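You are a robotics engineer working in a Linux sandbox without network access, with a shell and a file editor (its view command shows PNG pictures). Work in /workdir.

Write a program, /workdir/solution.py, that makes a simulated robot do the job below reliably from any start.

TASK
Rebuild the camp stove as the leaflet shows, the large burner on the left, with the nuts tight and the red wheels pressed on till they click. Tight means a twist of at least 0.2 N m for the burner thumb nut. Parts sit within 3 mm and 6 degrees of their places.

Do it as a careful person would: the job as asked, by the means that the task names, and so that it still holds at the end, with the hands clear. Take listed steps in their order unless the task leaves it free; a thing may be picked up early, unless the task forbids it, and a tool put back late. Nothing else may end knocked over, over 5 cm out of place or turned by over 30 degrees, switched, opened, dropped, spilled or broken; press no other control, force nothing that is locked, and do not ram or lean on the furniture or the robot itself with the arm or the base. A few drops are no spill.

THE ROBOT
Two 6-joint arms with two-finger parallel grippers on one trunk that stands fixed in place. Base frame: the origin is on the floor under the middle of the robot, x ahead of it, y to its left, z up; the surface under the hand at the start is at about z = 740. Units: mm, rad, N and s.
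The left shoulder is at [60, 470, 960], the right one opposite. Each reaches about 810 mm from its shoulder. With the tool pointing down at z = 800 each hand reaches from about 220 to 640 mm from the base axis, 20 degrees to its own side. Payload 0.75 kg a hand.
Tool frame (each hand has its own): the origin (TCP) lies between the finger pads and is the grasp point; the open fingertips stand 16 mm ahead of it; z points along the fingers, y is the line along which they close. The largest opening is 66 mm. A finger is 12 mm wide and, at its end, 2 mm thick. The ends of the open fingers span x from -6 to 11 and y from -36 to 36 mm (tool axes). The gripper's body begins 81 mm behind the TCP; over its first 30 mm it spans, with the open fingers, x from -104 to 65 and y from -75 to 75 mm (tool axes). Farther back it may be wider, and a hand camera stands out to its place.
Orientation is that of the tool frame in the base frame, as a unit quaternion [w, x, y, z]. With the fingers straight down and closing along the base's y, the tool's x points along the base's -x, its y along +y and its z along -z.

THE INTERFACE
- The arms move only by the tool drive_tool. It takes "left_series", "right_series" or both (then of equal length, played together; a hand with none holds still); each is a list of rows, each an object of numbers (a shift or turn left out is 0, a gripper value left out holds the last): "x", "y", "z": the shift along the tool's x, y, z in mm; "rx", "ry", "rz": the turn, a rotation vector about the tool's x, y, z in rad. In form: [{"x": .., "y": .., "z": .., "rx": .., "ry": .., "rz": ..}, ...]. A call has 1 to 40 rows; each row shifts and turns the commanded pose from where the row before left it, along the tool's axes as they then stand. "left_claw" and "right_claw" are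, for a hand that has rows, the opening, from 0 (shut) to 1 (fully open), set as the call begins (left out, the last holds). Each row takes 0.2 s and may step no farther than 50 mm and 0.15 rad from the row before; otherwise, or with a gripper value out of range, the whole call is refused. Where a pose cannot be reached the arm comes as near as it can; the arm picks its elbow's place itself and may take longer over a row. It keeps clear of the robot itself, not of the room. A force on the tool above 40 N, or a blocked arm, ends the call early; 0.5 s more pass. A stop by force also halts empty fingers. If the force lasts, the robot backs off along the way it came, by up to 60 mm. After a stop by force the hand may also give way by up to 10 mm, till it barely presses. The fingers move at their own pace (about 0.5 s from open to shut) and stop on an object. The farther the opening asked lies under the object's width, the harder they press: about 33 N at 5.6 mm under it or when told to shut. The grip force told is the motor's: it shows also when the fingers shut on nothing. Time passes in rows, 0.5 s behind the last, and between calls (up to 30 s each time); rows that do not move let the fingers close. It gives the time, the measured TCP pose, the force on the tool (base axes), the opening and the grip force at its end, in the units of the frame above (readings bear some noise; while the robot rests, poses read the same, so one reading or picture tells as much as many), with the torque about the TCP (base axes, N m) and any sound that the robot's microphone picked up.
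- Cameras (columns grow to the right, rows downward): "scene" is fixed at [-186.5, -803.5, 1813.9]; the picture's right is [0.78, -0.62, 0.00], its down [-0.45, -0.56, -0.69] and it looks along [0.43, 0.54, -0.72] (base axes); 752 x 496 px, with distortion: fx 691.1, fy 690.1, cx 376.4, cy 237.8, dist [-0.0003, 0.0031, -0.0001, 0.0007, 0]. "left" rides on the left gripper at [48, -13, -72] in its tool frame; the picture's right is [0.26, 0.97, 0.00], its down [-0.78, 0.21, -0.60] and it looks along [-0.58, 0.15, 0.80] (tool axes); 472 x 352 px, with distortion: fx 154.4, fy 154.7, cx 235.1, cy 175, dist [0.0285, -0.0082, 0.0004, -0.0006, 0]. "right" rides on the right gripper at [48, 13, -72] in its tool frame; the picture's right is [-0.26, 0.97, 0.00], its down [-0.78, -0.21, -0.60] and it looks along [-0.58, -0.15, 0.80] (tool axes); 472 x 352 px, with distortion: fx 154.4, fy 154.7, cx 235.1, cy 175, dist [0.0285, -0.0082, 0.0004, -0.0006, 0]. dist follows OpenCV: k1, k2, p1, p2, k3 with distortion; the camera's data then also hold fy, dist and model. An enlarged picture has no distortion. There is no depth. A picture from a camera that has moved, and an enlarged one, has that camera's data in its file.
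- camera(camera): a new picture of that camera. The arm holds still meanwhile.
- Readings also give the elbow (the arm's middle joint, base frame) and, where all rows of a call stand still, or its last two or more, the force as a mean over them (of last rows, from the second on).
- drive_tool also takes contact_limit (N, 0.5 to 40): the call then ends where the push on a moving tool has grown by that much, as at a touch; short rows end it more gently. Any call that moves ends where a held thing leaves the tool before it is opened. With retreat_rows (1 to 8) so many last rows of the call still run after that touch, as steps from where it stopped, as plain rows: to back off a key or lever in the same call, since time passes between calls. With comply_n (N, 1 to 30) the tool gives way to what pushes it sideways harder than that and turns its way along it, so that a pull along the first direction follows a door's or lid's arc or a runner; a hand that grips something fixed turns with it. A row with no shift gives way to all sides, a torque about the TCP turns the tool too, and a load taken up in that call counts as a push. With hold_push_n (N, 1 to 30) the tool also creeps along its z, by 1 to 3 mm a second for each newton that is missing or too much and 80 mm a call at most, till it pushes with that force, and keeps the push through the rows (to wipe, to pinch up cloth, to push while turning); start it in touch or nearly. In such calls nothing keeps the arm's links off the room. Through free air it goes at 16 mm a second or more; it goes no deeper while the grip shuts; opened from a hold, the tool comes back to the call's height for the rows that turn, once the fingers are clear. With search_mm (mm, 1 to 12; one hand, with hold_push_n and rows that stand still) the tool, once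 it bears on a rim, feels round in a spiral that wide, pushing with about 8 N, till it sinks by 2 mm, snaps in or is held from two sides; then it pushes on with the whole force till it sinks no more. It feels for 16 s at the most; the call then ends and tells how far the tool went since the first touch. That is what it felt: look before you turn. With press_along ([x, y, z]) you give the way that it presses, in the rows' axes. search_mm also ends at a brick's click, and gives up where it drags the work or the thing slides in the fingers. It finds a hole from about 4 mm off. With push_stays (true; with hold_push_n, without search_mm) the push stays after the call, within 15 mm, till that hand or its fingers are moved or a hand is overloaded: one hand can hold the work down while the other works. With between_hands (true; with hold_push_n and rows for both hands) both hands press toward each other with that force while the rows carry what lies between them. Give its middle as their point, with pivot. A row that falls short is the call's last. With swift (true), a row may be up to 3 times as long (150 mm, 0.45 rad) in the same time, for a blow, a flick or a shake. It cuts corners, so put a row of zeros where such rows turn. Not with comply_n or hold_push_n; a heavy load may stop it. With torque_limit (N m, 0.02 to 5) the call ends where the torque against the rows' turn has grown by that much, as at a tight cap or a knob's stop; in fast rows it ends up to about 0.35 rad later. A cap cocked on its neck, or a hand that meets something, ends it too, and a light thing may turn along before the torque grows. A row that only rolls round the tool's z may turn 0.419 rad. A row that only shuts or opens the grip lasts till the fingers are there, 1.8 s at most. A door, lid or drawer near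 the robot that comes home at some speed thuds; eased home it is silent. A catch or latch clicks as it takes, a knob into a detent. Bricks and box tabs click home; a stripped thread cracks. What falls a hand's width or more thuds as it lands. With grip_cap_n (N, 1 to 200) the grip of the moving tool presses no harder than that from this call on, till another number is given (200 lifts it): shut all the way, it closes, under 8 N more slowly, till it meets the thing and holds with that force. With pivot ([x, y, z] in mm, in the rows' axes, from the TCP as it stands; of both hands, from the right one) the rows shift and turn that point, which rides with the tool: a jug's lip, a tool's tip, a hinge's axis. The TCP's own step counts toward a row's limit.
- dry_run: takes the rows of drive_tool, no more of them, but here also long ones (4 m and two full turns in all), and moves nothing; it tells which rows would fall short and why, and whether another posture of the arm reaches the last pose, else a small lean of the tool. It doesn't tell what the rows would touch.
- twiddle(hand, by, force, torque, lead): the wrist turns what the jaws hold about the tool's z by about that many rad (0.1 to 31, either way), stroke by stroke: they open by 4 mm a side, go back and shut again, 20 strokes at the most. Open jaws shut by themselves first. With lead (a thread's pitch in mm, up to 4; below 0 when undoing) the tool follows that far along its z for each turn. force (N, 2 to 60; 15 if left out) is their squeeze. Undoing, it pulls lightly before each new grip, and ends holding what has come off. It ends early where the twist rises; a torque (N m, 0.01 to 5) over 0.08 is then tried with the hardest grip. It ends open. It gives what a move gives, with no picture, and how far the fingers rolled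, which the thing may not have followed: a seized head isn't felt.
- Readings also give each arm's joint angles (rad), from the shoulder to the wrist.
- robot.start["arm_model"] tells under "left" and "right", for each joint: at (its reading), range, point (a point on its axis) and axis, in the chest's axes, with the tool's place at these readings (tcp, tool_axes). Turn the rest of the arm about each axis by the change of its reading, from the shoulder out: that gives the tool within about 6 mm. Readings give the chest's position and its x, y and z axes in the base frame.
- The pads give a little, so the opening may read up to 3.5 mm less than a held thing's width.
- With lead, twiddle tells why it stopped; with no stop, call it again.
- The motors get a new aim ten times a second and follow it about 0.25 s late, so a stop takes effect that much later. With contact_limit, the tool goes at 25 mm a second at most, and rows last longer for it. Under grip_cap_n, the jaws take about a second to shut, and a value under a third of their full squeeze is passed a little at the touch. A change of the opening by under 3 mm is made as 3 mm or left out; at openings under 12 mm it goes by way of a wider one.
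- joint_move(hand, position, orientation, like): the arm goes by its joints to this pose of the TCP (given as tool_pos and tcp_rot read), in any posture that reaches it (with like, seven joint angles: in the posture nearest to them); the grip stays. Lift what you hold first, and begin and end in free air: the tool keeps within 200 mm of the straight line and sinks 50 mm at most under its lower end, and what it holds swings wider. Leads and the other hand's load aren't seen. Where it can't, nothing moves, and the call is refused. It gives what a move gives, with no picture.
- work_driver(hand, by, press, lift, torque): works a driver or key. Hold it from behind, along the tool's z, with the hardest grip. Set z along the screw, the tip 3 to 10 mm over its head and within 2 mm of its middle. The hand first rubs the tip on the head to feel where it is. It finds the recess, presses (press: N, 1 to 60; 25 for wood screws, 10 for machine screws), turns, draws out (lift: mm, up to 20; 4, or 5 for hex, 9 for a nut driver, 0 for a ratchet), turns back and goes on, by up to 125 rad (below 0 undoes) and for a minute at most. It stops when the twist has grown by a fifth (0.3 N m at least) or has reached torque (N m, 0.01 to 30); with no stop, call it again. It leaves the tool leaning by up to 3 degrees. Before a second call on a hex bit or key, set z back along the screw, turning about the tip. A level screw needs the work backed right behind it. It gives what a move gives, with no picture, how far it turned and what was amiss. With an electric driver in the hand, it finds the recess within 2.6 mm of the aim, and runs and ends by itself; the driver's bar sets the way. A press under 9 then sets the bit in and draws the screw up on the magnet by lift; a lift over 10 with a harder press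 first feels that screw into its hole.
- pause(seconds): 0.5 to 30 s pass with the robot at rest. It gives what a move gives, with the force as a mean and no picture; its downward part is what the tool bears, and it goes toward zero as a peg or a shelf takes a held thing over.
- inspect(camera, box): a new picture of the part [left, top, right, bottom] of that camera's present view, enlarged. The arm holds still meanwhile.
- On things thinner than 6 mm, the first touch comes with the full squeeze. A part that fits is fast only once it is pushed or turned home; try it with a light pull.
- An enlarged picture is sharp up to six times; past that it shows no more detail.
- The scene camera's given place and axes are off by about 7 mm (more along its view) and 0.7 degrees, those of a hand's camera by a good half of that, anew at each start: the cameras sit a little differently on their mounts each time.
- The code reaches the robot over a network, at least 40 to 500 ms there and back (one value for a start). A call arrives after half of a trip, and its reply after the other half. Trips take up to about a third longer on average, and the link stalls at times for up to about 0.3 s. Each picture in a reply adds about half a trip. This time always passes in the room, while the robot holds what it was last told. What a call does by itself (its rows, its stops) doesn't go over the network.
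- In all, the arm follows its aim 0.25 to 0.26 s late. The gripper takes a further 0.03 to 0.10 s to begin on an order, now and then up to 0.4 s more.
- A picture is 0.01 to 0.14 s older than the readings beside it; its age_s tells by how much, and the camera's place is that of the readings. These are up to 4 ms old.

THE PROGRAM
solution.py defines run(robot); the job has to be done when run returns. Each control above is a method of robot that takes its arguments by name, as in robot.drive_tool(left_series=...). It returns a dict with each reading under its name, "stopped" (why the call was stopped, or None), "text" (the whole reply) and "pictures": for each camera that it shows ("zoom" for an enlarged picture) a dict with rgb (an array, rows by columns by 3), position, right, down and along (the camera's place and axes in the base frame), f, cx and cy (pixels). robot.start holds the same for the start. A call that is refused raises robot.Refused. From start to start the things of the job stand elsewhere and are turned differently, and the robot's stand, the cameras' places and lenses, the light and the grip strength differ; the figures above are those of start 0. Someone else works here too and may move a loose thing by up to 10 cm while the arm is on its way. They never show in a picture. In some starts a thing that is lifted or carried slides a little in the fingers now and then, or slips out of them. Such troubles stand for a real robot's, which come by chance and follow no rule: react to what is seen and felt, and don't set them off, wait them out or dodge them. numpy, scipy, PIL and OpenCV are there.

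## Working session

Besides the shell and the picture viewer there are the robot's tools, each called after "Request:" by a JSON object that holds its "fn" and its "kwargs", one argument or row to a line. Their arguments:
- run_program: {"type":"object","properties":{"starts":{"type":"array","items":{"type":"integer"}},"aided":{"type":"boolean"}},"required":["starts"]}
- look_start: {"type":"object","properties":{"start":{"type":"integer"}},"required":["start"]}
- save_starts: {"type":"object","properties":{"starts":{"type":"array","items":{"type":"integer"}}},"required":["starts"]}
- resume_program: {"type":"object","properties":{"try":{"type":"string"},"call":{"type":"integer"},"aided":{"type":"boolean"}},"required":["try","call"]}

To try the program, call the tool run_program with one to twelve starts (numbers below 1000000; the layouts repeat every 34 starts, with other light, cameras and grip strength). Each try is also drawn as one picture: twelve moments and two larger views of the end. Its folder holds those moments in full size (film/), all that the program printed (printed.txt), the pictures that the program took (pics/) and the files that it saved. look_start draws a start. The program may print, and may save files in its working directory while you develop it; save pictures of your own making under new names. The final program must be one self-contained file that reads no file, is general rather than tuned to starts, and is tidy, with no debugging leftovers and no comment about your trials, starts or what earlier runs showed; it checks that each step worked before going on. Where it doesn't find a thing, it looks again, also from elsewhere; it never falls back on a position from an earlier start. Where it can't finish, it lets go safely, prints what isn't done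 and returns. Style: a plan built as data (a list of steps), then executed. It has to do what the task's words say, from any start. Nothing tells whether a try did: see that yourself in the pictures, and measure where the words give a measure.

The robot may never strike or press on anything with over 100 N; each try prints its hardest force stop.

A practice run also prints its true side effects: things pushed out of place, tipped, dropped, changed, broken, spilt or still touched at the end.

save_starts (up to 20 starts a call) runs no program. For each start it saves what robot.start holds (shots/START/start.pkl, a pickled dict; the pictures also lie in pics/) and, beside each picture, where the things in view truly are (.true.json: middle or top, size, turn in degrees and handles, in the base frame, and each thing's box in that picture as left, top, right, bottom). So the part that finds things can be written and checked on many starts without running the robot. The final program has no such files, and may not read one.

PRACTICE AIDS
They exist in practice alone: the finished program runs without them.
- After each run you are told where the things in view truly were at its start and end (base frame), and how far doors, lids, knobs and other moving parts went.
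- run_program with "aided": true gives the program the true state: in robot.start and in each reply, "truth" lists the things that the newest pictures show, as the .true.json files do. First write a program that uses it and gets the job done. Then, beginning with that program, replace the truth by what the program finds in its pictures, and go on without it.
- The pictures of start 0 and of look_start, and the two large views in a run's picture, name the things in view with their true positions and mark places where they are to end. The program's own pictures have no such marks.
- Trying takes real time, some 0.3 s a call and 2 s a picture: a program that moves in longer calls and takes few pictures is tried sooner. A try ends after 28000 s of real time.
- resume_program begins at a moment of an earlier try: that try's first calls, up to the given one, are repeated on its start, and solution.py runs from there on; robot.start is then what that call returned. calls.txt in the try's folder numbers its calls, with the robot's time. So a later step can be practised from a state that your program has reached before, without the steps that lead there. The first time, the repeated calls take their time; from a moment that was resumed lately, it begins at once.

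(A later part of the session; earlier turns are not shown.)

View /tmp/a.png

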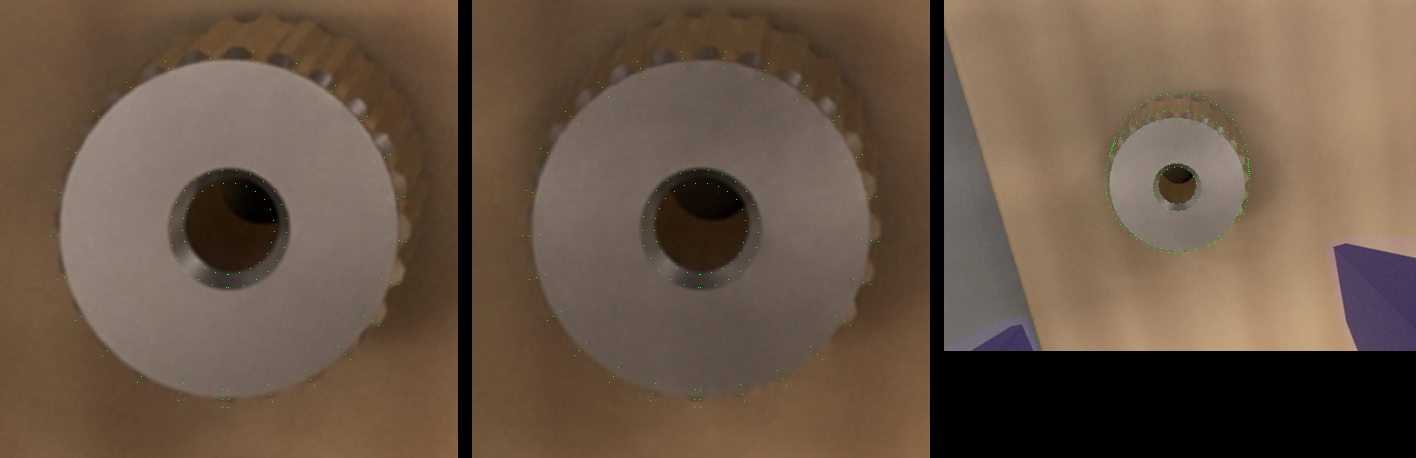

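```bash
cd /workdir; ls; ls src ex runs; wc -l src/*; cat src/a_geo.py src/b_view.py
```

```text
ba.py
build.py
cal1.py
cal2.py
cal3.py
cal4.py
cal5.py
cal6.py
cal7.py
dev.py
ed.py
ex
exp.py
fing.py
jn.py
jn2.py
kin.py
kp.py
lib0.py
mkcache.py
mont.py
old
pics
prof.py
runs
sheet.py
shots
solution.py
src
start0
tdiag.py
tfind.py
tplan.py
tr.py
wrap.py
zs.py
ex:
e1.py
e2.py
e3.py
e4.py

runs:
003_start0
004_start0
005_start0
006_start0
007_start1
007_start2
007_start3
008_start3
009_start10
009_start12
009_start14
009_start19
009_start25
009_start30
009_start32
009_start4
009_start6
009_start8
010_start4
011_start29
012_start3
013_start3
014_start3
015_start3

src:
a_geo.py
b_view.py
c_things.py
d_chain.py
e_arm.py
f_find.py
g_bench.py
h_scout.py
i_job.py
z_run.py
   83 src/a_geo.py
  308 src/b_view.py
  112 src/c_things.py
   62 src/d_chain.py
  221 src/e_arm.py
  120 src/f_find.py
  214 src/g_bench.py
  149 src/h_scout.py
  138 src/i_job.py
   13 src/z_run.py
 1420 total
import copy
import functools

import cv2
import numpy as np
from scipy.optimize import least_squares
from scipy.spatial.transform import Rotation

UP = np.array([0.0, 0.0, 1.0])


# ---------------------------------------------------------------- geometry

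def turn(vector):
    """Rotation matrix of a rotation vector."""
    return cv2.Rodrigues(np.asarray(vector, float))[0]


def turn_vector(matrix):
    return Rotation.from_matrix(matrix).as_rotvec()


def unit(v):
    v = np.asarray(v, float)
    return v / (np.linalg.norm(v, axis=-1, keepdims=True) + 1e-12)


def length(v):
    return float(np.linalg.norm(v))


def wrap(angle, period=2 * np.pi):
    return (angle + period / 2) % period - period / 2


def frame(rotation=None, origin=(0, 0, 0)):
    """A 4 x 4 pose."""
    pose = np.eye(4)
    if rotation is not None:
        pose[:3, :3] = rotation
    pose[:3, 3] = origin
    return pose


def inverse(pose):
    return frame(pose[:3, :3].T, -pose[:3, :3].T @ pose[:3, 3])


def place(pose, points):
    return np.asarray(points, float) @ pose[:3, :3].T + pose[:3, 3]


def shifted(pose, shift):
    return frame(pose[:3, :3], pose[:3, 3] + shift)


def nudged(pose, step):
    """The pose after a shift and a turn along its own axes."""
    return pose @ frame(turn(step[3:]), step[:3])


def step_between(a, b):
    """Shift and turn, along the axes of a, that lead from pose a to pose b."""
    d = inverse(a) @ b
    return np.r_[d[:3, 3], turn_vector(d[:3, :3])]


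def shortest_turn(a, b):
    """The smallest rotation that takes direction a to direction b."""
    axis = np.cross(a, b)
    return turn(unit(axis) * np.arctan2(length(axis), a @ b))


def angle_between(a, b):
    return float(np.arctan2(length(np.cross(a, b)), a @ b))


def yaw_of(pose):
    return float(np.arctan2(pose[1, 0], pose[0, 0]))


def upright(origin, yaw=0.0):
    return frame(turn([0, 0, yaw]), origin)


# ---------------------------------------------------------------- pictures and outline fitting

class View:
    """A picture with its lens and the pose of its camera."""

    def __init__(self, picture):
        self.rgb = picture["rgb"]
        self.height, self.width = self.rgb.shape[:2]
        self.f = np.array([picture["f"], picture.get("fy", picture["f"])])
        self.middle = np.array([picture["cx"], picture["cy"]])
        self.dist = np.asarray(picture.get("dist", np.zeros(5)), float)
        axes = np.array([picture["right"], picture["down"], picture["along"]]).T
        self.pose = frame(Rotation.from_matrix(axes).as_matrix(), picture["position"])
        self.told = self.pose
        self.free = np.ones((self.height, self.width), np.uint8)
        self.tones = cv2.GaussianBlur(np.sqrt(self.rgb.astype(np.float32) + 4), (0, 0), 0.7)
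        grain = cv2.Sobel(self.tones, cv2.CV_32F, 1, 0, scale=0.125)
        self.grain = max(float(np.percentile(np.linalg.norm(grain, axis=2), 30)), 0.01)

    def pixels(self, points):
        """Pixels of points given in the camera's frame."""
        depth = np.maximum(points[..., 2], 1e-3)
        x, y = np.clip(points[..., 0] / depth, -2.2, 2.2), np.clip(points[..., 1] / depth, -2.2, 2.2)
        k1, k2, p1, p2, _ = self.dist
        r2 = np.minimum(x * x + y * y, 4.5)
        gain = 1 + k1 * r2 + k2 * r2 * r2
        u = x * gain + 2 * p1 * x * y + p2 * (r2 + 2 * x * x)
        v = y * gain + p1 * (r2 + 2 * y * y) + 2 * p2 * x * y
        return np.stack([u, v], -1) * self.f + self.middle

    def project(self, points):
        return self.pixels(place(inverse(self.pose), points))

    def scale(self, point):
        """Pixels per millimetre at a point."""
        return self.f[0] / max(place(inverse(self.pose), point)[2], 30.0)

    def shows(self, uv, border=3):
        """Which pixels lie in the picture and are not covered."""
        u, v = np.rint(uv[..., 0]).astype(int), np.rint(uv[..., 1]).astype(int)
        inside = (u >= border) & (v >= border) & (u < self.width - border) & (v < self.height - border)
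        return inside & (self.free[np.clip(v, 0, self.height - 1), np.clip(u, 0, self.width - 1)] > 0)

    def colours(self, points):
        """Colours of those points that the picture shows."""
        uv = self.project(points)
        u, v = np.rint(uv[self.shows(uv)]).astype(int).T
        return self.rgb[v, u].astype(float)

    def cover(self, points, margin=2):
        """Blank out what lies behind the convex body that these points span."""
        points = place(inverse(self.pose), points)
        points = points[points[:, 2] > 3]
        if len(points) > 2:
            hull = cv2.convexHull(np.rint(self.pixels(points)).astype(np.int32))
            cv2.fillConvexPoly(self.free, hull, 0)
            cv2.polylines(self.free, [hull], True, 0, max(1, int(2 * margin)))

    def without(self, parts):
        """A copy of the view in which these parts are blanked out."""
        view = copy.copy(self)
        view.free = self.free.copy()
        for part in parts:
            view.cover(place(part.pose, part.kind.hull(1)))
        return view

    def edges(self, uv, normal, reach, keep=4):
        """Offsets and weights of the clearest edges along each normal."""
        steps = np.arange(-np.ceil(reach) - 1, np.ceil(reach) + 1.01, 0.5)
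        along = normal[:, ::-1] * [-1, 1]
        lines = []
        for side in (-1.5, 0.0, 1.5):
            at = ((uv + side * along)[:, None] + steps[None, :, None] * normal[:, None]).astype(np.float32)
            lines.append(cv2.remap(self.tones, at[..., 0], at[..., 1], cv2.INTER_CUBIC,
                                   borderMode=cv2.BORDER_REPLICATE))
        mean = sum(lines) / 3
        slope = np.linalg.norm(mean[:, 2:] - mean[:, :-2], axis=2)
        sideways = np.linalg.norm(lines[2] - lines[0], axis=2)[:, 2:-2] / 3
        before, peak, after = slope[:, :-2], slope[:, 1:-1], slope[:, 2:]
        offset = steps[2:-2] + 0.25 * (before - after) / np.minimum(before - 2 * peak + after, -1e-6)
        clear = np.maximum(peak - 1.5 * sideways - 1.5 * self.grain, 0) * (peak > before) * (peak >= after)
        clear = clear * self.shows(at[:, 2:-2] - 1.5 * along[:, None], 1)
        best = np.argsort(-clear, axis=1)[:, :keep]
        clear = np.take_along_axis(clear, best, 1)
        return np.take_along_axis(offset, best, 1), clear / (clear + 0.08 + 2 * self.grain)


def edge_field(tones, grain):
    """Edge strength (0 to 1) as the size of a complex number, with twice the normal's angle as its phase."""
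    dx, dy = (cv2.Sobel(tones, cv2.CV_32F, *order, scale=0.125) for order in ((1, 0), (0, 1)))
    doubled = (dx * dx - dy * dy).sum(2) + 2j * (dx * dy).sum(2)
    size = np.abs(doubled) + 1e-9
    clear = np.maximum(np.sqrt(size) - 1.5 * grain, 0)
    return doubled / size * clear / (clear + 0.08 + 2 * grain)


def trace(view, outline, pose):
    """The part of an outline that a view shows: its points, pixels, normals and weights."""
    points, tangents, weights = outline
    local = inverse(view.pose) @ pose
    seen = place(local, points)
    uv = view.pixels(seen)
    along = unit(view.pixels(place(local, points + 0.05 * tangents)) - uv)
    keep = view.shows(uv) & (seen[:, 2] > 10)
    return points[keep], uv[keep], along[keep][:, ::-1] * [1, -1], weights[keep]


def outline_in(view, shape, pose):
    return shape.outline(place(inverse(pose), view.pose[:3, 3]))


class Fit:
    """A fitted pose, the share of the outline that was found, how many points were sought, the covariance."""

    def __init__(self, pose, score=0.0, count=0, cov=None):
        self.pose, self.score, self.count, self.cov = pose, score, count, cov


def fit(sights, guess, spread, blur, anchor=None):
    """Fit one pose so that each (view, shape) pair's outline lies on the picture's edges.

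    spread says how far (mm and rad, along the shape's axes) the pose may lie from the anchor;
    blur is the distance in mm over which edges attract at first.
    """
    pose, anchor = guess, guess if anchor is None else anchor
    prior = np.diag(1 / np.asarray(spread, float) ** 2)
    scales = [view.scale(guess[:3, 3]) for view, _ in sights]
    finest = max(0.7 / max(scales), 0.15)
    rounds = max(2, int(np.log(max(blur / finest, 1)) / 0.35) + 1)
    for k, reach in enumerate(np.r_[np.geomspace(max(blur, finest), finest, rounds), finest]):
        if k in (0, rounds - 1):
            outlines = [outline_in(view, shape, pose) for view, shape in sights]
        rows = []
        for (view, _), outline, scale in zip(sights, outlines, scales):
            points, uv, normal, weights = trace(view, outline, pose)
            if len(points):
                sigma = max(0.7, reach * scale)
                offset, clear = view.edges(uv, normal, 2.5 * sigma + 1)
                moved = np.stack([view.project(place(pose @ probe, points)) for probe in PROBES], 2)
                jacobian = ((moved - uv[..., None]) * normal[..., None]).sum(1) / PROBE_SIZES
                rows.append((jacobian / sigma, offset / sigma, clear, weights))
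        if sum(len(row[3]) for row in rows) < 12:
            return Fit(guess)
        jacobian, offset, clear, weights = (np.concatenate(column) for column in zip(*rows))
        astray, step = step_between(anchor, pose), np.zeros(6)
        for _ in range(4):
            miss = offset - (jacobian @ step)[:, None]
            pull = clear * np.exp(-0.5 * miss ** 2)
            share = 0.5 * weights[:, None] * pull / (pull.sum(1, keepdims=True) + 0.1)
            normal_matrix = (jacobian.T * share.sum(1)) @ jacobian + prior
            step = np.linalg.solve(normal_matrix, jacobian.T @ (share * offset).sum(1) - prior @ astray)
        pose = nudged(pose, step)
    found = (clear * np.exp(-0.25 * miss ** 2)).max(1)
    return Fit(pose, float(found @ weights / weights.sum()), len(weights), np.linalg.inv(normal_matrix))


PROBE_SIZES = np.array([0.1, 0.1, 0.1, 0.001, 0.001, 0.001])
PROBES = [nudged(np.eye(4), step) for step in np.diag(PROBE_SIZES)]


def likeliest(view, shape, groups, slack, keep):
    """The few poses whose outlines best meet the picture's edges, give or take slack (mm).

    The poses come in groups that lie close enough together to share one outline.
    """
    field = edge_field(view.tones, view.grain)
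    field = cv2.GaussianBlur(field.real, (0, 0), 1.0) + 1j * cv2.GaussianBlur(field.imag, (0, 0), 1.0)
    size = max(1.0, slack * view.scale(groups[0][len(groups[0]) // 2][:3, 3]))
    disc = cv2.getStructuringElement(cv2.MORPH_ELLIPSE, (2 * int(0.7 * size) + 1,) * 2)
    maps = np.array([cv2.GaussianBlur(cv2.dilate((field * np.exp(-1j * k * np.pi / 4)).real * view.free, disc),
                                      (0, 0), 0.4 * size) for k in range(8)])
    maps = maps - 0.7 * np.roll(maps, 4, axis=0)
    ranked = []
    for poses in groups:
        points, tangents, weights = outline_in(view, shape, poses[len(poses) // 2])
        every = slice(None, None, max(1, len(points) // 130))
        local = (inverse(view.pose) @ np.array(poses)).transpose(0, 2, 1)
        uv, ahead = (view.pixels(p[every] @ local[:, :3, :3] + local[:, 3:, :3]) for p in (points, points + tangents))
        angle = np.arctan2(*(ahead - uv).transpose(2, 0, 1))
        u, v = np.clip(np.rint(uv), 0, [view.width - 1, view.height - 1]).astype(int).transpose(2, 0, 1)
        scores = (maps[np.rint(-angle * 8 / np.pi).astype(int) % 8, v, u] * view.shows(uv)) @ weights[every]
        ranked += [(scores[k] / weights[every].sum(), poses[k]) for k in np.argsort(-scores)[:4 * keep]]
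    chosen = []
    for _, pose in sorted(ranked, key=lambda entry: -entry[0]):
        apart = [np.abs(place(pose, points[::9]) - place(other, points[::9])).max() for other in chosen]
        if len(chosen) < keep and min(apart, default=np.inf) > 1.8 * slack:
            chosen.append(pose)
    return chosen


def best_fit(fits):
    return max(fits, key=lambda found: found.score * found.count ** 0.3)


# ---------------------------------------------------------------- shapes

def circle(radius, height, count=24):
    a = np.linspace(0, 2 * np.pi, count, endpoint=False)
    return np.c_[radius * np.cos(a), radius * np.sin(a), height + 0 * a]


class Lathe:
    """A turned body: its (radius, height) profile, with a weight for the edge at each corner."""

    GRID = 4

    def __init__(self, profile, at=(0, 0, 0), pitch=2.5):
        profile = np.array(profile, float)
        self.at, self.profile, self.pitch = np.array(at, float), profile, pitch
        self.radius, self.top = profile[:, 0].max(), profile[:, 1].max()
        self.solid = np.zeros((int(self.top * self.GRID) + 3, int(self.radius * self.GRID) + 3), np.uint8)
        cv2.fillPoly(self.solid, [np.rint(profile[:, :2] * self.GRID * 16).astype(np.int32)], 1, shift=4)
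        self.solid = cv2.erode(self.solid, np.ones((3, 3), np.uint8))
        rings = []
        for radius, height, weight in profile:
            if weight > 0:
                ring = circle(radius, height, max(16, int(2 * np.pi * radius / pitch)))
                rings.append(np.c_[ring, unit(np.cross(UP, ring)), np.full(len(ring), weight)])
        self.rings = np.vstack(rings)

    def curves(self, eye):
        rows = [self.rings]
        eye = eye - self.at
        for (r0, z0, _), (r1, z1, _) in zip(self.profile[:-1], self.profile[1:]):
            if abs(r0 - r1) < 0.01 and z1 - z0 > 8 and length(eye[:2]) > 1.5 * r0:
                z = np.linspace(z0 + 1, z1 - 1, int((z1 - z0) / self.pitch) + 1)
                for side in (-1, 1):
                    a = np.arctan2(eye[1], eye[0]) + side * np.arccos(r0 / length(eye[:2]))
                    rows.append(np.c_[r0 * np.cos(a) + 0 * z, r0 * np.sin(a) + 0 * z, z,
                                      0 * z, 0 * z, 1 + 0 * z, 1 + 0 * z])
        rows = np.vstack(rows)
        return rows[:, :3] + self.at, rows[:, 3:6], rows[:, 6]

    def hides(self, points, eye):
        """Which points this body hides from the eye."""
        start, way = points - self.at, unit(eye - points)
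        rise = np.where(np.abs(way[:, 2]) < 1e-3, 1e-3, way[:, 2])
        ends = np.sort(np.c_[-start[:, 2], self.top - start[:, 2]] / rise[:, None], axis=1)
        nearest = -(start[:, :2] * way[:, :2]).sum(1) / np.maximum((way[:, :2] ** 2).sum(1), 1e-6)
        chord = self.radius / np.maximum(np.linalg.norm(way[:, :2], axis=1), 1e-3)
        first = np.maximum(np.maximum(ends[:, 0], nearest - chord), 0.3)
        last = np.minimum(ends[:, 1], nearest + chord)
        near = (last > first) & (np.linalg.norm(start[:, :2] + nearest[:, None] * way[:, :2], axis=1) < self.radius)
        far = first[near, None] + (last - first)[near, None] * np.linspace(0, 1, 20) ** 1.5
        ray = start[near, None] + far[..., None] * way[near, None]
        row = np.clip(np.rint(ray[..., 2] * self.GRID), -1, self.solid.shape[0] - 1).astype(int)
        column = np.minimum(np.rint(np.hypot(ray[..., 0], ray[..., 1]) * self.GRID), self.solid.shape[1] - 1)
        near[near] = self.solid[row, column.astype(int)].any(1)
        return near


class Lines:
    """Straight edges, given as (from, to) pairs; they hide nothing."""

    def __init__(self, segments, weight=1.0, pitch=4.0):
        rows = []
        for a, b in np.array(segments, float):
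            count = max(1, int(length(b - a) / pitch))
            along = (np.arange(count)[:, None] + 0.5) / count
            rows.append(np.c_[a + along * (b - a), np.tile(unit(b - a), (count, 1))])
        self.rows, self.weight = np.vstack(rows), weight

    def curves(self, eye):
        return self.rows[:, :3], self.rows[:, 3:], np.full(len(self.rows), self.weight)

    def hides(self, points, eye):
        return np.zeros(len(points), bool)


class Block(Lines):
    """A box between two corners, in the axes of a pose."""

    def __init__(self, pose, low, high, weight=1.0):
        self.back, self.corners = inverse(pose), np.array([low, high], float)
        ends = [np.roll([[0, a, b], [1, a, b]], axis, 1) for axis in range(3) for a in (0, 1) for b in (0, 1)]
        super().__init__([place(pose, self.corners[end, range(3)]) for end in ends], weight, 3.0)

    def hides(self, points, eye):
        start = place(self.back, points)
        way = place(self.back, eye) - start + 1e-9
        crossings = np.sort(((self.corners + [[0.2], [-0.2]])[:, None] - start) / way, axis=0)
        return np.maximum(crossings[0].max(1), 0) < crossings[1].min(1)


class Shape:
    """Bodies whose edges are sought, and further bodies that only hide them."""

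    def __init__(self, bodies, screens=()):
        self.bodies, self.screens = list(bodies), list(screens)

    def outline(self, eye):
        points, tangents, weights = (np.concatenate(c) for c in zip(*(b.curves(eye) for b in self.bodies)))
        seen = np.ones(len(points), bool)
        for body in self.bodies + self.screens:
            seen[seen] = ~body.hides(points[seen], eye)
        return points[seen], tangents[seen], weights[seen]


def rounded_box(x0, x1, y0, y1, corner, z):
    """Edges of a level rectangle with rounded corners."""
    points = []
    for k, (x, y) in enumerate([(x1 - corner, y1 - corner), (x0 + corner, y1 - corner),
                                (x0 + corner, y0 + corner), (x1 - corner, y0 + corner)]):
        for a in (k + np.linspace(0, 1, 5 if corner else 1)) * np.pi / 2:
            points.append((x + corner * np.cos(a), y + corner * np.sin(a), z))
    return list(zip(points, points[1:] + points[:1]))
```

```bash
cd /workdir; cat src/c_things.py src/d_chain.py
```

```text
# ---------------------------------------------------------------- the things of the job
# The stove's frame lies on top of its body, midway between the posts; x leads to the small burner, y to the back.

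TABLE, BOARD, STOVE_TOP = 740.0, 748.0, 787.5
BURNER_X = {"large": -80.0, "small": 80.0}
SPINDLE_Y = -90.0
POST_TOP, STUD_TOP, SPINDLE_TOP = 41.0, 57.5, 15.0

POST = [(0, 0, 0), (48.9, 0, .7), (48.9, 2.5, .5), (45.9, 5.4, 1), (8.8, 5.4, 1), (8.8, 37.4, .5), (6.5, 40.8, .3),
        (2.9, 40.8, .5), (2.9, 55.4, .5), (1.4, 57.4, .3), (0, 57.4, 0)]
SPINDLE = [(0, 0, 0), (8.9, 0, .5), (8.9, 3.8, 1), (2.85, 3.8, 1), (2.85, 12.4, .5), (1.35, 14.8, .5), (0, 14.8, 0)]
STOVE_BODIES = [Lines(rounded_box(-150.2, 150.2, -60.1, 68.2, 8, 0)),
                Lines(rounded_box(-27.8, 27.8, -101.35, -78.7, 0, 0), pitch=3),
                Lines(rounded_box(-160, 160, -118, 77.8, 13.7, -3.2), 0.5),
                *(Lathe(POST, (x, 0, 0)) for x in BURNER_X.values()),
                *(Lathe(SPINDLE, (x, SPINDLE_Y, 0)) for x in BURNER_X.values())]


class Kind:
    """A kind of part. Its frame lies in the middle of its underside."""

    def __init__(self, name, colour, profile, face, circles, grip=None, grip_height=1.0, extras=()):
        self.name, self.colour, self.profile, self.extras = name, colour, profile, extras
        self.radius = max(corner[0] for corner in profile)
        self.height = max([corner[1] for corner in profile] + [high[2] for _, _, high in extras])
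        self.face = face
        self.count = 1 if name.startswith(("large", "small")) and "ribbed" not in name else 2
        self.circles = [(radius, 1 / len(circles)) for radius in circles]
        self.grip, self.grip_height = grip or 2 * self.radius, grip_height
        self.shape = Shape(self.bodies(np.eye(4)))
        self.solids = [circle(radius, height) for radius, height, _ in profile if height > 0]
        self.solids += [place(upright((0, 0, 0), yaw), [(x, y, high[2]) for x in (low[0], high[0]) for y in (low[1], high[1])])
                        for yaw, low, high in extras]

    def bodies(self, pose):
        return [Lathe(self.profile, pose[:3, 3], min(2.5, self.radius / 10)),
                *(Block(pose @ upright((0, 0, 0), yaw), low, high, 0.6) for yaw, low, high in self.extras)]

    def hull(self, margin=0.0):
        return np.vstack([circle(self.radius + margin, z) for z in (-margin, self.height + margin)])


def bored(radius, rim, bore, chamfer, height=8.0):
    """Profile of a disc with a chamfered bore, from the corners of its rim."""
    return [(bore + chamfer, 0, 0), *rim, (bore + chamfer, height, 1), (bore, height - chamfer, 1),
            (bore, chamfer, 1 if radius > 15 else 0), (bore + chamfer, 0, 0)]


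def burner_kinds(size, dish, ring, plate):
    """The parts of one burner; face is a (radius, height) on which the part's colour shows."""
    dish_rim = [(dish - 14, 0, 0), (dish, 5.8, .5), (dish, 7, 1), (dish - 1, 7, 0), (dish - 14, 2.3, 0),
                (16.6, 2.3, .5), (16.6, 11.4, .5), (16.1, 12, .5)]
    ribbed_rim = [(ring - 1, 0, .2), (ring - 1, 6.5, .1), (0.9 * ring, 8, 1)]
    plain_rim = [(ring, 0, .5), (ring, 7.5, .5), (ring - 0.3, 8, 1)]
    plate_rim = [(plate, 0, 1), (plate, 7.5, 1), (plate - 0.5, 8, .3)]
    return [Kind(f"{size} dish", "steel", bored(dish, dish_rim, 9.75, 1.2, 12), (dish - 12, 6), (dish, dish, 10), 33.2, 3.5),
            Kind(f"{size} ribbed ring", "brass", bored(ring, ribbed_rim, 9.75, 1.2), (ring / 2 + 4, 8), (ring - 1.5, 10)),
            Kind(f"{size} plain ring", "steel", bored(ring, plain_rim, 9.75, 1.2), (ring / 2 + 5, 8), (ring, ring, 10)),
            Kind(f"{size} plate", "black", bored(plate, plate_rim, 3.8, 1.4), (plate / 2 + 3, 8), (plate,))]


KINDS = {kind.name: kind for kind in [
    *burner_kinds("large", 46, 28, 29), *burner_kinds("small", 38, 21, 22),
    Kind("thumb nut", "steel", bored(12, [(12.2, 0.5, .3), (12.2, 11, .2), (11.3, 12, 1)], 3.2, 0.9, 12),
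         (7.5, 12), (11.5, 11.5, 3.6), 25, 3.0),
    Kind("red wheel", "red", [(0, 0, 0), (15.6, 0, .6), (15.6, 15.5, 1), (8, 17, 0), (0, 17, 0)], (8, 16), (15.6,), 32, 5.0),
    Kind("pan support", "black", [(50, 0, 1), (56, 0, 1), (56, 6.5, 1), (50, 6.5, 1), (50, 0, 0)], (53, 6.5), (50, 56), 7.3, 56.0,
         [(k * np.pi / 2, low, high) for k in range(4)
          for low, high in (((50.9, -3.7, 0), (55.7, 3.7, 66)), ((22.3, -3.7, 55.3), (55.7, 3.7, 66)))])]}


def finger_shape(opening):
    """The outer edges of both fingers, in the tool's frame."""
    edges = np.array([[(9.24, 0, 15.37), (-0.43, -0.12, 15.03)], [(-0.43, -0.12, 15.03), (-14.96, 3.9, -25)],
                      [(9.24, 1.82, 15.37), (16.3, 17.4, -20)]])
    return Shape([Lines((edges + [0, opening / 2, 0]) * [1, side, 1], pitch=2) for side in (-1, 1)])


def finger_hulls(opening):
    """Corners of a convex body round each finger, in the tool's frame."""
    corners = np.array([(-0.5, 0, 15.3), (9.3, 0, 15.5), (-0.5, 2, 15.3), (9.3, 2, 15.5), (21, 3, -22), (17, 18, -20),
                        (-13, 18, -20), (28, 5, -42), (26, 32, -42), (-24, 32, -45), (-27, 7, -60), (-27, 42, -78),
                        (26, 42, -78), (26, 7, -78)])
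    return [(corners + [0, opening / 2, 0]) * [1, side, 1] for side in (-1, 1)]


STOVE_RIM = np.array(rounded_box(-160, 160, -118, 77.8, 13.7, 0))[:, 0]
STOVE_HULL = np.vstack([STOVE_RIM, STOVE_RIM + (TABLE - STOVE_TOP) * UP])
GAS_INLET = np.array([(x, y, -12) for x in (100, 135) for y in (70, 88)], float)
STOVE_PAINT = np.array([(x, y, 0) for x in (-60, -50, -40, 40, 50, 60) for y in (-105, -90, -75)], float)

# The leaflet's frame lies in the middle of its lower edge; it leans back along x.
LEAFLET_CORNERS = np.array([(0, 212, 0), (0, -212, 0), (151, -212, 261.5), (151, 212, 261.5)], float)
LEAFLET_SHAPE = Shape([Lines(list(zip(LEAFLET_CORNERS, np.roll(LEAFLET_CORNERS, 1, 0))), pitch=8)])


def tint(colours, paint):
    """Redness, blueness and brightness of colours, measured against the stove's paint."""
    red, green, blue = np.moveaxis(np.log(colours / paint + 0.01), -1, 0)
    return red - green, blue - green, green


def looks(name, colours, paint):
    """How well (0 to 1) colours agree with a material."""
    red, blue, bright = tint(colours, paint)
    above = lambda value, limit, soft=0.04: np.clip(0.5 + (value - limit) / (2 * soft), 0, 1)
    grey = above(-red, -0.09) * above(blue, -0.05)
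    return {"red": above(red, 0.30) * above(blue, -0.3), "brass": above(-blue, 0.28, 0.08) * above(-red, -0.4),
            "steel": grey * above(bright, -1.1, 0.15), "black": grey * above(-bright, 0.72, 0.15),
            "wood": above(red, 0.04, 0.02) * above(-blue, -0.02, 0.02) * above(blue, -0.4)}[name]


# ---------------------------------------------------------------- the arm's links

def about_y(a):
    c, s = np.cos(a), np.sin(a)
    return np.array([[c, 0, s], [0, 1, 0], [-s, 0, c]])


def about_z(a):
    c, s = np.cos(a), np.sin(a)
    return np.array([[c, -s, 0], [s, c, 0], [0, 0, 1]])


def aim(heading, lean):
    """Tool orientation: closing axis level, fingers leaning from straight down toward the heading."""
    return about_z(heading) @ about_y(np.pi - lean)


class Chain:
    """Waist, shoulder, elbow, forearm roll, wrist pitch and wrist roll, with the errors of their readings."""

    UPPER, FORE, HAND, BEND = 305.94, 300.0, 200.0, 0.1974
    LOW = np.array([-2.2, -1.2, 0.40, -1.9, 0.30, -2.9])
    HIGH = np.array([2.2, 1.21, 2.85, 1.9, 2.12, 2.9])

    def __init__(self, shoulder, errors=np.zeros(18)):
        self.shoulder, self.errors = np.array(shoulder, float), errors
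        self.base = nudged(frame(None, shoulder), errors[6:12])
        self.tip = nudged(np.eye(4), errors[12:])

    def tool(self, joints):
        q = joints + self.errors[:6]
        upper, fore = q[1] + self.BEND, q[1] + q[2]
        wrist = self.UPPER * about_y(upper)[:, 2] + self.FORE * about_y(fore)[:, 2]
        rotation = about_z(q[0]) @ about_y(fore) @ about_z(q[3]) @ about_y(q[4]) @ about_z(q[5])
        return self.base @ frame(rotation, about_z(q[0]) @ wrist + self.HAND * rotation[:, 2]) @ self.tip

    def joints(self, pose):
        """Readings at which the tool has this pose; out of reach, the elbow comes out straighter than it can be."""
        pose = inverse(self.base) @ pose @ inverse(self.tip)
        x, y, z = pose[:3, 3] - self.HAND * pose[:3, 2]
        span = max(np.sqrt(x * x + y * y + z * z), 10.0)
        cosine = (span ** 2 - self.UPPER ** 2 - self.FORE ** 2) / (2 * self.UPPER * self.FORE)
        elbow = np.arccos(min(cosine, 1.0)) - max(cosine - 1, 0)
        upper = np.arctan2(np.hypot(x, y), z) - np.arctan2(self.FORE * np.sin(elbow),
                                                           self.UPPER + self.FORE * np.cos(elbow))
        waist = np.arctan2(y, x)
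        rest = (about_z(waist) @ about_y(upper + elbow)).T @ pose[:3, :3]
        return np.array([waist, upper - self.BEND, elbow + self.BEND, np.arctan2(rest[1, 2], rest[0, 2]),
                         np.arccos(np.clip(rest[2, 2], -1, 1)), np.arctan2(rest[2, 1], -rest[2, 0])]) - self.errors[:6]

    def room(self, pose):
        """How far (rad) the nearest joint is from the end of its working range; below zero, out of reach."""
        q = self.joints(pose)
        return min((q - self.LOW).min(), (self.HIGH - q).min())

    def jacobian(self, joints):
        """Shift (mm) and turn of the tool, in base axes, for each joint."""
        here = self.tool(joints)
        moved = [self.tool(joints + step) for step in 1e-5 * np.eye(6)]
        return np.array([np.r_[m[:3, 3] - here[:3, 3], turn_vector(m[:3, :3] @ here[:3, :3].T)] for m in moved]).T / 1e-5
```

```bash
cd /workdir; cat src/e_arm.py
```

```text
# ---------------------------------------------------------------- moving and looking

class Trouble(Exception):
    """A step did not work out."""


def straight(start, end, pace, swing=0.12):
    """Poses along the straight way from start to end, at most pace (mm) and swing (rad) apart."""
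    shift, spin = end[:3, 3] - start[:3, 3], turn_vector(end[:3, :3] @ start[:3, :3].T)
    count = int(np.ceil(max(length(shift) / pace, length(spin) / swing, 1)))
    return [frame(turn(spin * k / count) @ start[:3, :3], start[:3, 3] + shift * k / count)
            for k in range(1, count + 1)]


class Arm:
    """One arm with its hand and camera. Poses are true poses, as far as the calibration goes."""

    CAMERAS = {"left": frame(turn([-0.5439, -0.41837, 1.26417]), [48.3, -12.9, -72.1]),
               "right": frame(turn([-0.44808, -0.58243, 1.75928]), [48.3, 12.9, -72.1])}
    ERROR_SPREAD = np.array([.03, .03, .03, .06, .06, .06, 20, 20, 6, .012, .012, .02, .7, .7, .7, .004, .004, .004])
    STIFFNESS = np.array([43, 265, 227, 10, 37, 10.4])
    LEAST_MOVE = 1e-3 * np.array([1, 2, 2.5, 2.5, 2.5, 2.5])
    FULL_OPENING = 66.0

    def __init__(self, robot, side):
        self.robot, self.side = robot, side
        self.shoulder = np.add(robot.start["chest position"], robot.start["arm_model"][side]["point"][1])
        self.told = self.chain = Chain(self.shoulder)
        self.mount = self.CAMERAS[side]
        self.lens = View(robot.start["pictures"][side])
        self.sightings, self.paints = [], []
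        self.load = self.grasp = None
        self.take(robot.start)
        self.learnt = np.zeros((2, 6))
        self.command = self.q + self.play(self.q).mean(0)
        self.travel = np.zeros(6)

    def take(self, reply):
        w, x, y, z = reply[f"{self.side}_tcp_rot"]
        self.q = self.told.joints(frame(Rotation.from_quat([x, y, z, w]).as_matrix(), reply[f"{self.side}_tool_pos"]))
        self.opening = reply[f"{self.side}_width"]
        self.force, self.torque = (np.array(reply[f"{self.side}_{name}"]) for name in ("wrist_force", "torque"))

    @property
    def pose(self):
        return self.chain.tool(self.q)

    def heading_to(self, point):
        return float(np.arctan2(*(point - self.shoulder)[1::-1]))

    def drawn_in(self, pose, room=0.0):
        """The pose, moved toward the shoulder as far as is needed to bring it within reach."""
        way = unit((self.shoulder - pose[:3, 3]) * [1, 1, 0])
        for distance in range(0, 400, 10):
            if self.chain.room(shifted(pose, distance * way)) > room:
                return shifted(pose, distance * way)
        return None

    def play(self, q):
        """How far each joint's command has to lead its reading, when the joint turns up and when it turns down."""
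        lever = (np.sin(q[1] + Chain.BEND) + np.sin(q[1] + q[2])) / 2
        return self.learnt + 1e-3 * np.array([[1.5, 8 - 20 * lever, 0, 2, 2, 3], [-1.5, -55 * lever, -9, -2, -5, -3]])

    def rows_to(self, command):
        """Rows that lead from the last command to this one, along a straight line in the joints."""
        for count in range(1, 200):
            poses = [self.told.tool(q) for q in np.linspace(self.command, command, count + 1)]
            steps = [step_between(a, b) for a, b in zip(poses, poses[1:])]
            if all(length(step[:3]) < 48 and length(step[3:]) < 0.145 for step in steps):
                break
        self.command = command
        return [dict(zip(("x", "y", "z", "rx", "ry", "rz"), step.tolist())) for step in steps]

    def send(self, commands, opening=None, rest=2, **options):
        """Drive through these joint commands, then rest for some rows. Gives the reply's text."""
        rows = [row for command in commands for row in self.rows_to(command)] + [{"x": 0.0}] * rest
        if opening is not None:
            options[f"{self.side}_claw"] = float(np.clip(opening / self.FULL_OPENING, 0, 1))
        text = ""
        for first in range(0, len(rows), 40):
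            reply = self.robot.drive_tool(**{f"{self.side}_series": rows[first:first + 40]}, **options)
            self.take(reply)
            text += reply["text"]
            if reply["stopped"]:
                self.command = self.q.copy()
                raise Trouble(f"the {self.side} arm stopped: {reply['stopped']}")
        _KEEP.setdefault('moves', []).append((self.side, _N[0], self.command.copy(), self.q.copy(), self.travel.copy(), self.learnt.copy()))  #dev
        return text

    def commands(self, poses):
        """Joint commands that take the tool through these poses, with the joints' play taken up first."""
        out, before, lead = [], self.q, self.command - self.q
        for pose in poses:
            q = self.chain.joints(pose)
            change, play = q - before, self.play(q)
            if q[2] < 0.3 or q[1] > 1.225 or np.abs(change).max() > 1.5:
                raise Trouble(f"out of the {self.side} arm's reach")
            moving = np.abs(change) > self.LEAST_MOVE / len(poses)
            lead = np.where(moving, np.where(change > 0, play[0], play[1]), lead)
            self.travel = np.where(moving, np.where(self.travel * change > 0, self.travel, 0) + change, self.travel)
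            if not out:
                out.append(before + lead)
            out.append(q + lead)
            before = q
        return [np.minimum(command, [3, 1.22, 3.1, 3, 2.19, 3.04]) for command in out]

    def follow(self, poses, free=True, rest=2, **options):
        """Move through the poses; in free air, learn from where the joints come to rest."""
        self.travel = np.zeros(6)
        text = self.send(self.commands(poses), rest=rest, **options)
        if free and rest:
            miss = self.command - self.q - self.play(self.q)
            went = np.array([self.travel > 0.004, self.travel < -0.004])
            self.learnt += np.clip((miss * went).sum(0), -0.012, 0.012) * np.where(went, 0.3, 0.15)
        return text

    def jump(self, pose):
        """Go to a pose in open air by the joints; afterwards the command is exactly known."""
        command = self.chain.joints(pose)
        told = self.told.tool(command)
        x, y, z, w = Rotation.from_matrix(told[:3, :3]).as_quat().tolist()
        reply = self.robot.joint_move(hand=self.side, position=told[:3, 3].tolist(), orientation=[w, x, y, z])
        self.take(reply)
        self.command = self.q.copy() if reply["stopped"] else command

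    def go(self, *poses, pace=40.0, **options):
        """Move straight to each pose in turn."""
        way = [self.pose]
        for pose in poses:
            way += straight(way[-1], pose, pace)
        return self.follow(way[1:], **options)

    def rise(self, height, **options):
        goal = self.drawn_in(shifted(self.pose, height * UP), -0.05)
        self.go(self.pose if goal is None else goal, pace=20, **options)

    def miss(self, goal, point):
        """How far a point on the tool is from where it would be with the tool at the goal."""
        return place(self.pose, point) - place(goal, point)

    def settle(self, goal, point, high, low, sideways=0.8):
        """Come down toward the goal from high to low (mm) in stages, until a point on the tool is right above it."""
        for height in np.linspace(high, low, 4):
            self.go(shifted(goal, height * UP), pace=10)
            say('   settle', self.miss(shifted(goal, height * UP), point))  #dev
            if length(self.miss(goal, point)[:2]) < sideways:
                break

    def grip(self, opening, **options):
        return self.send([], opening=opening, rest=3, **options)

    def look(self, points=None, box=None):
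        """A picture from the hand's camera; an enlarged one of the box or round the points, if given."""
        box = box if points is None else self.box_round(points)
        if box is None:
            picture = self.robot.camera(camera=self.side)["pictures"][self.side]
        else:
            picture = self.robot.inspect(camera=self.side, box=box)["pictures"]["zoom"]
        view = View(picture)
        view.q, view.opening = self.told.joints(view.told @ inverse(self.CAMERAS[self.side])), self.opening
        view.call = _N[0]  #dev
        return self.mask(view)

    def mask(self, view):
        """Set the view's pose by the present calibration and blank out the fingers."""
        view.tool = self.chain.tool(view.q)
        view.pose, view.paint = view.tool @ self.mount, np.median(self.paints or [(200, 200, 200)], 0)
        view.free[:] = 1
        for hull in finger_hulls(view.opening):
            view.cover(place(view.tool, hull), 1.5 * view.f[0] / 154)
        return view

    def box_round(self, points):
        lens = self.lens
        lens.pose = self.pose @ self.mount
        uv = np.clip(lens.project(points), 0, [lens.width - 1, lens.height - 1])
        size = max(np.ptp(uv[:, 0]), np.ptp(uv[:, 1]) * lens.width / lens.height, 78) / lens.width
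        if size > 0.7:
            return None
        half = size * np.array([lens.width, lens.height]) / 2
        middle = np.clip((uv.min(0) + uv.max(0)) / 2, half, [lens.width - 1, lens.height - 1] - half)
        return np.rint(np.r_[middle - half, middle + half]).astype(int).tolist()

    def find_fingers(self, views):
        """Find how the camera sits on the hand from views of the fingers at different openings."""
        sights = []
        for view in views:
            bare = copy.copy(view)
            bare.pose, bare.free = self.CAMERAS[self.side], np.ones_like(view.free)
            sights.append((bare, finger_shape(view.opening)))
        found = best_fit([fit(sights, frame(None, [x, y, 0]), [4, 4, 4, .005, .005, .005], 3, np.eye(4))
                          for x in (-6, 0, 6) for y in (-4, 0, 4)])
        say('fingers', self.side, found.score, found.pose[:3, 3])  #dev
        if found.score > 0.5:
            self.mount = inverse(found.pose) @ self.CAMERAS[self.side]
        return found.score > 0.5

    def add_sighting(self, view, found, stove):
        """Note where the camera truly was, going by a fit of the stove."""
        local = inverse(view.pose) @ found.pose
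        rotation, lever = local[:3, :3], np.cross(np.eye(3), local[:3, 3])
        carry = np.block([[rotation, lever @ rotation], [np.zeros((3, 3)), rotation]])
        cov = 6 * carry @ found.cov @ carry.T + np.diag([.5, .5, .5, .002, .002, .002]) ** 2
        self.sightings.append((view.q, stove @ inverse(local), np.linalg.cholesky(np.linalg.inv(cov)).T))

    def calibrate(self):
        """Fit the errors of the readings to the sightings. Gives each sighting's misfit."""
        def misfits(errors):
            chain = Chain(self.shoulder, errors * self.ERROR_SPREAD)
            return np.array([weight @ step_between(seen, chain.tool(q) @ self.mount)
                             for q, seen, weight in self.sightings])

        def softened(errors):
            miss = misfits(errors)
            return np.r_[(miss / (1 + (miss ** 2).sum(1, keepdims=True) / 25) ** 0.25).ravel(), errors]

        errors = least_squares(softened, self.chain.errors / self.ERROR_SPREAD, method="lm", xtol=1e-4).x
        self.chain = Chain(self.shoulder, errors * self.ERROR_SPREAD)
        return np.linalg.norm(misfits(errors), axis=1)
```

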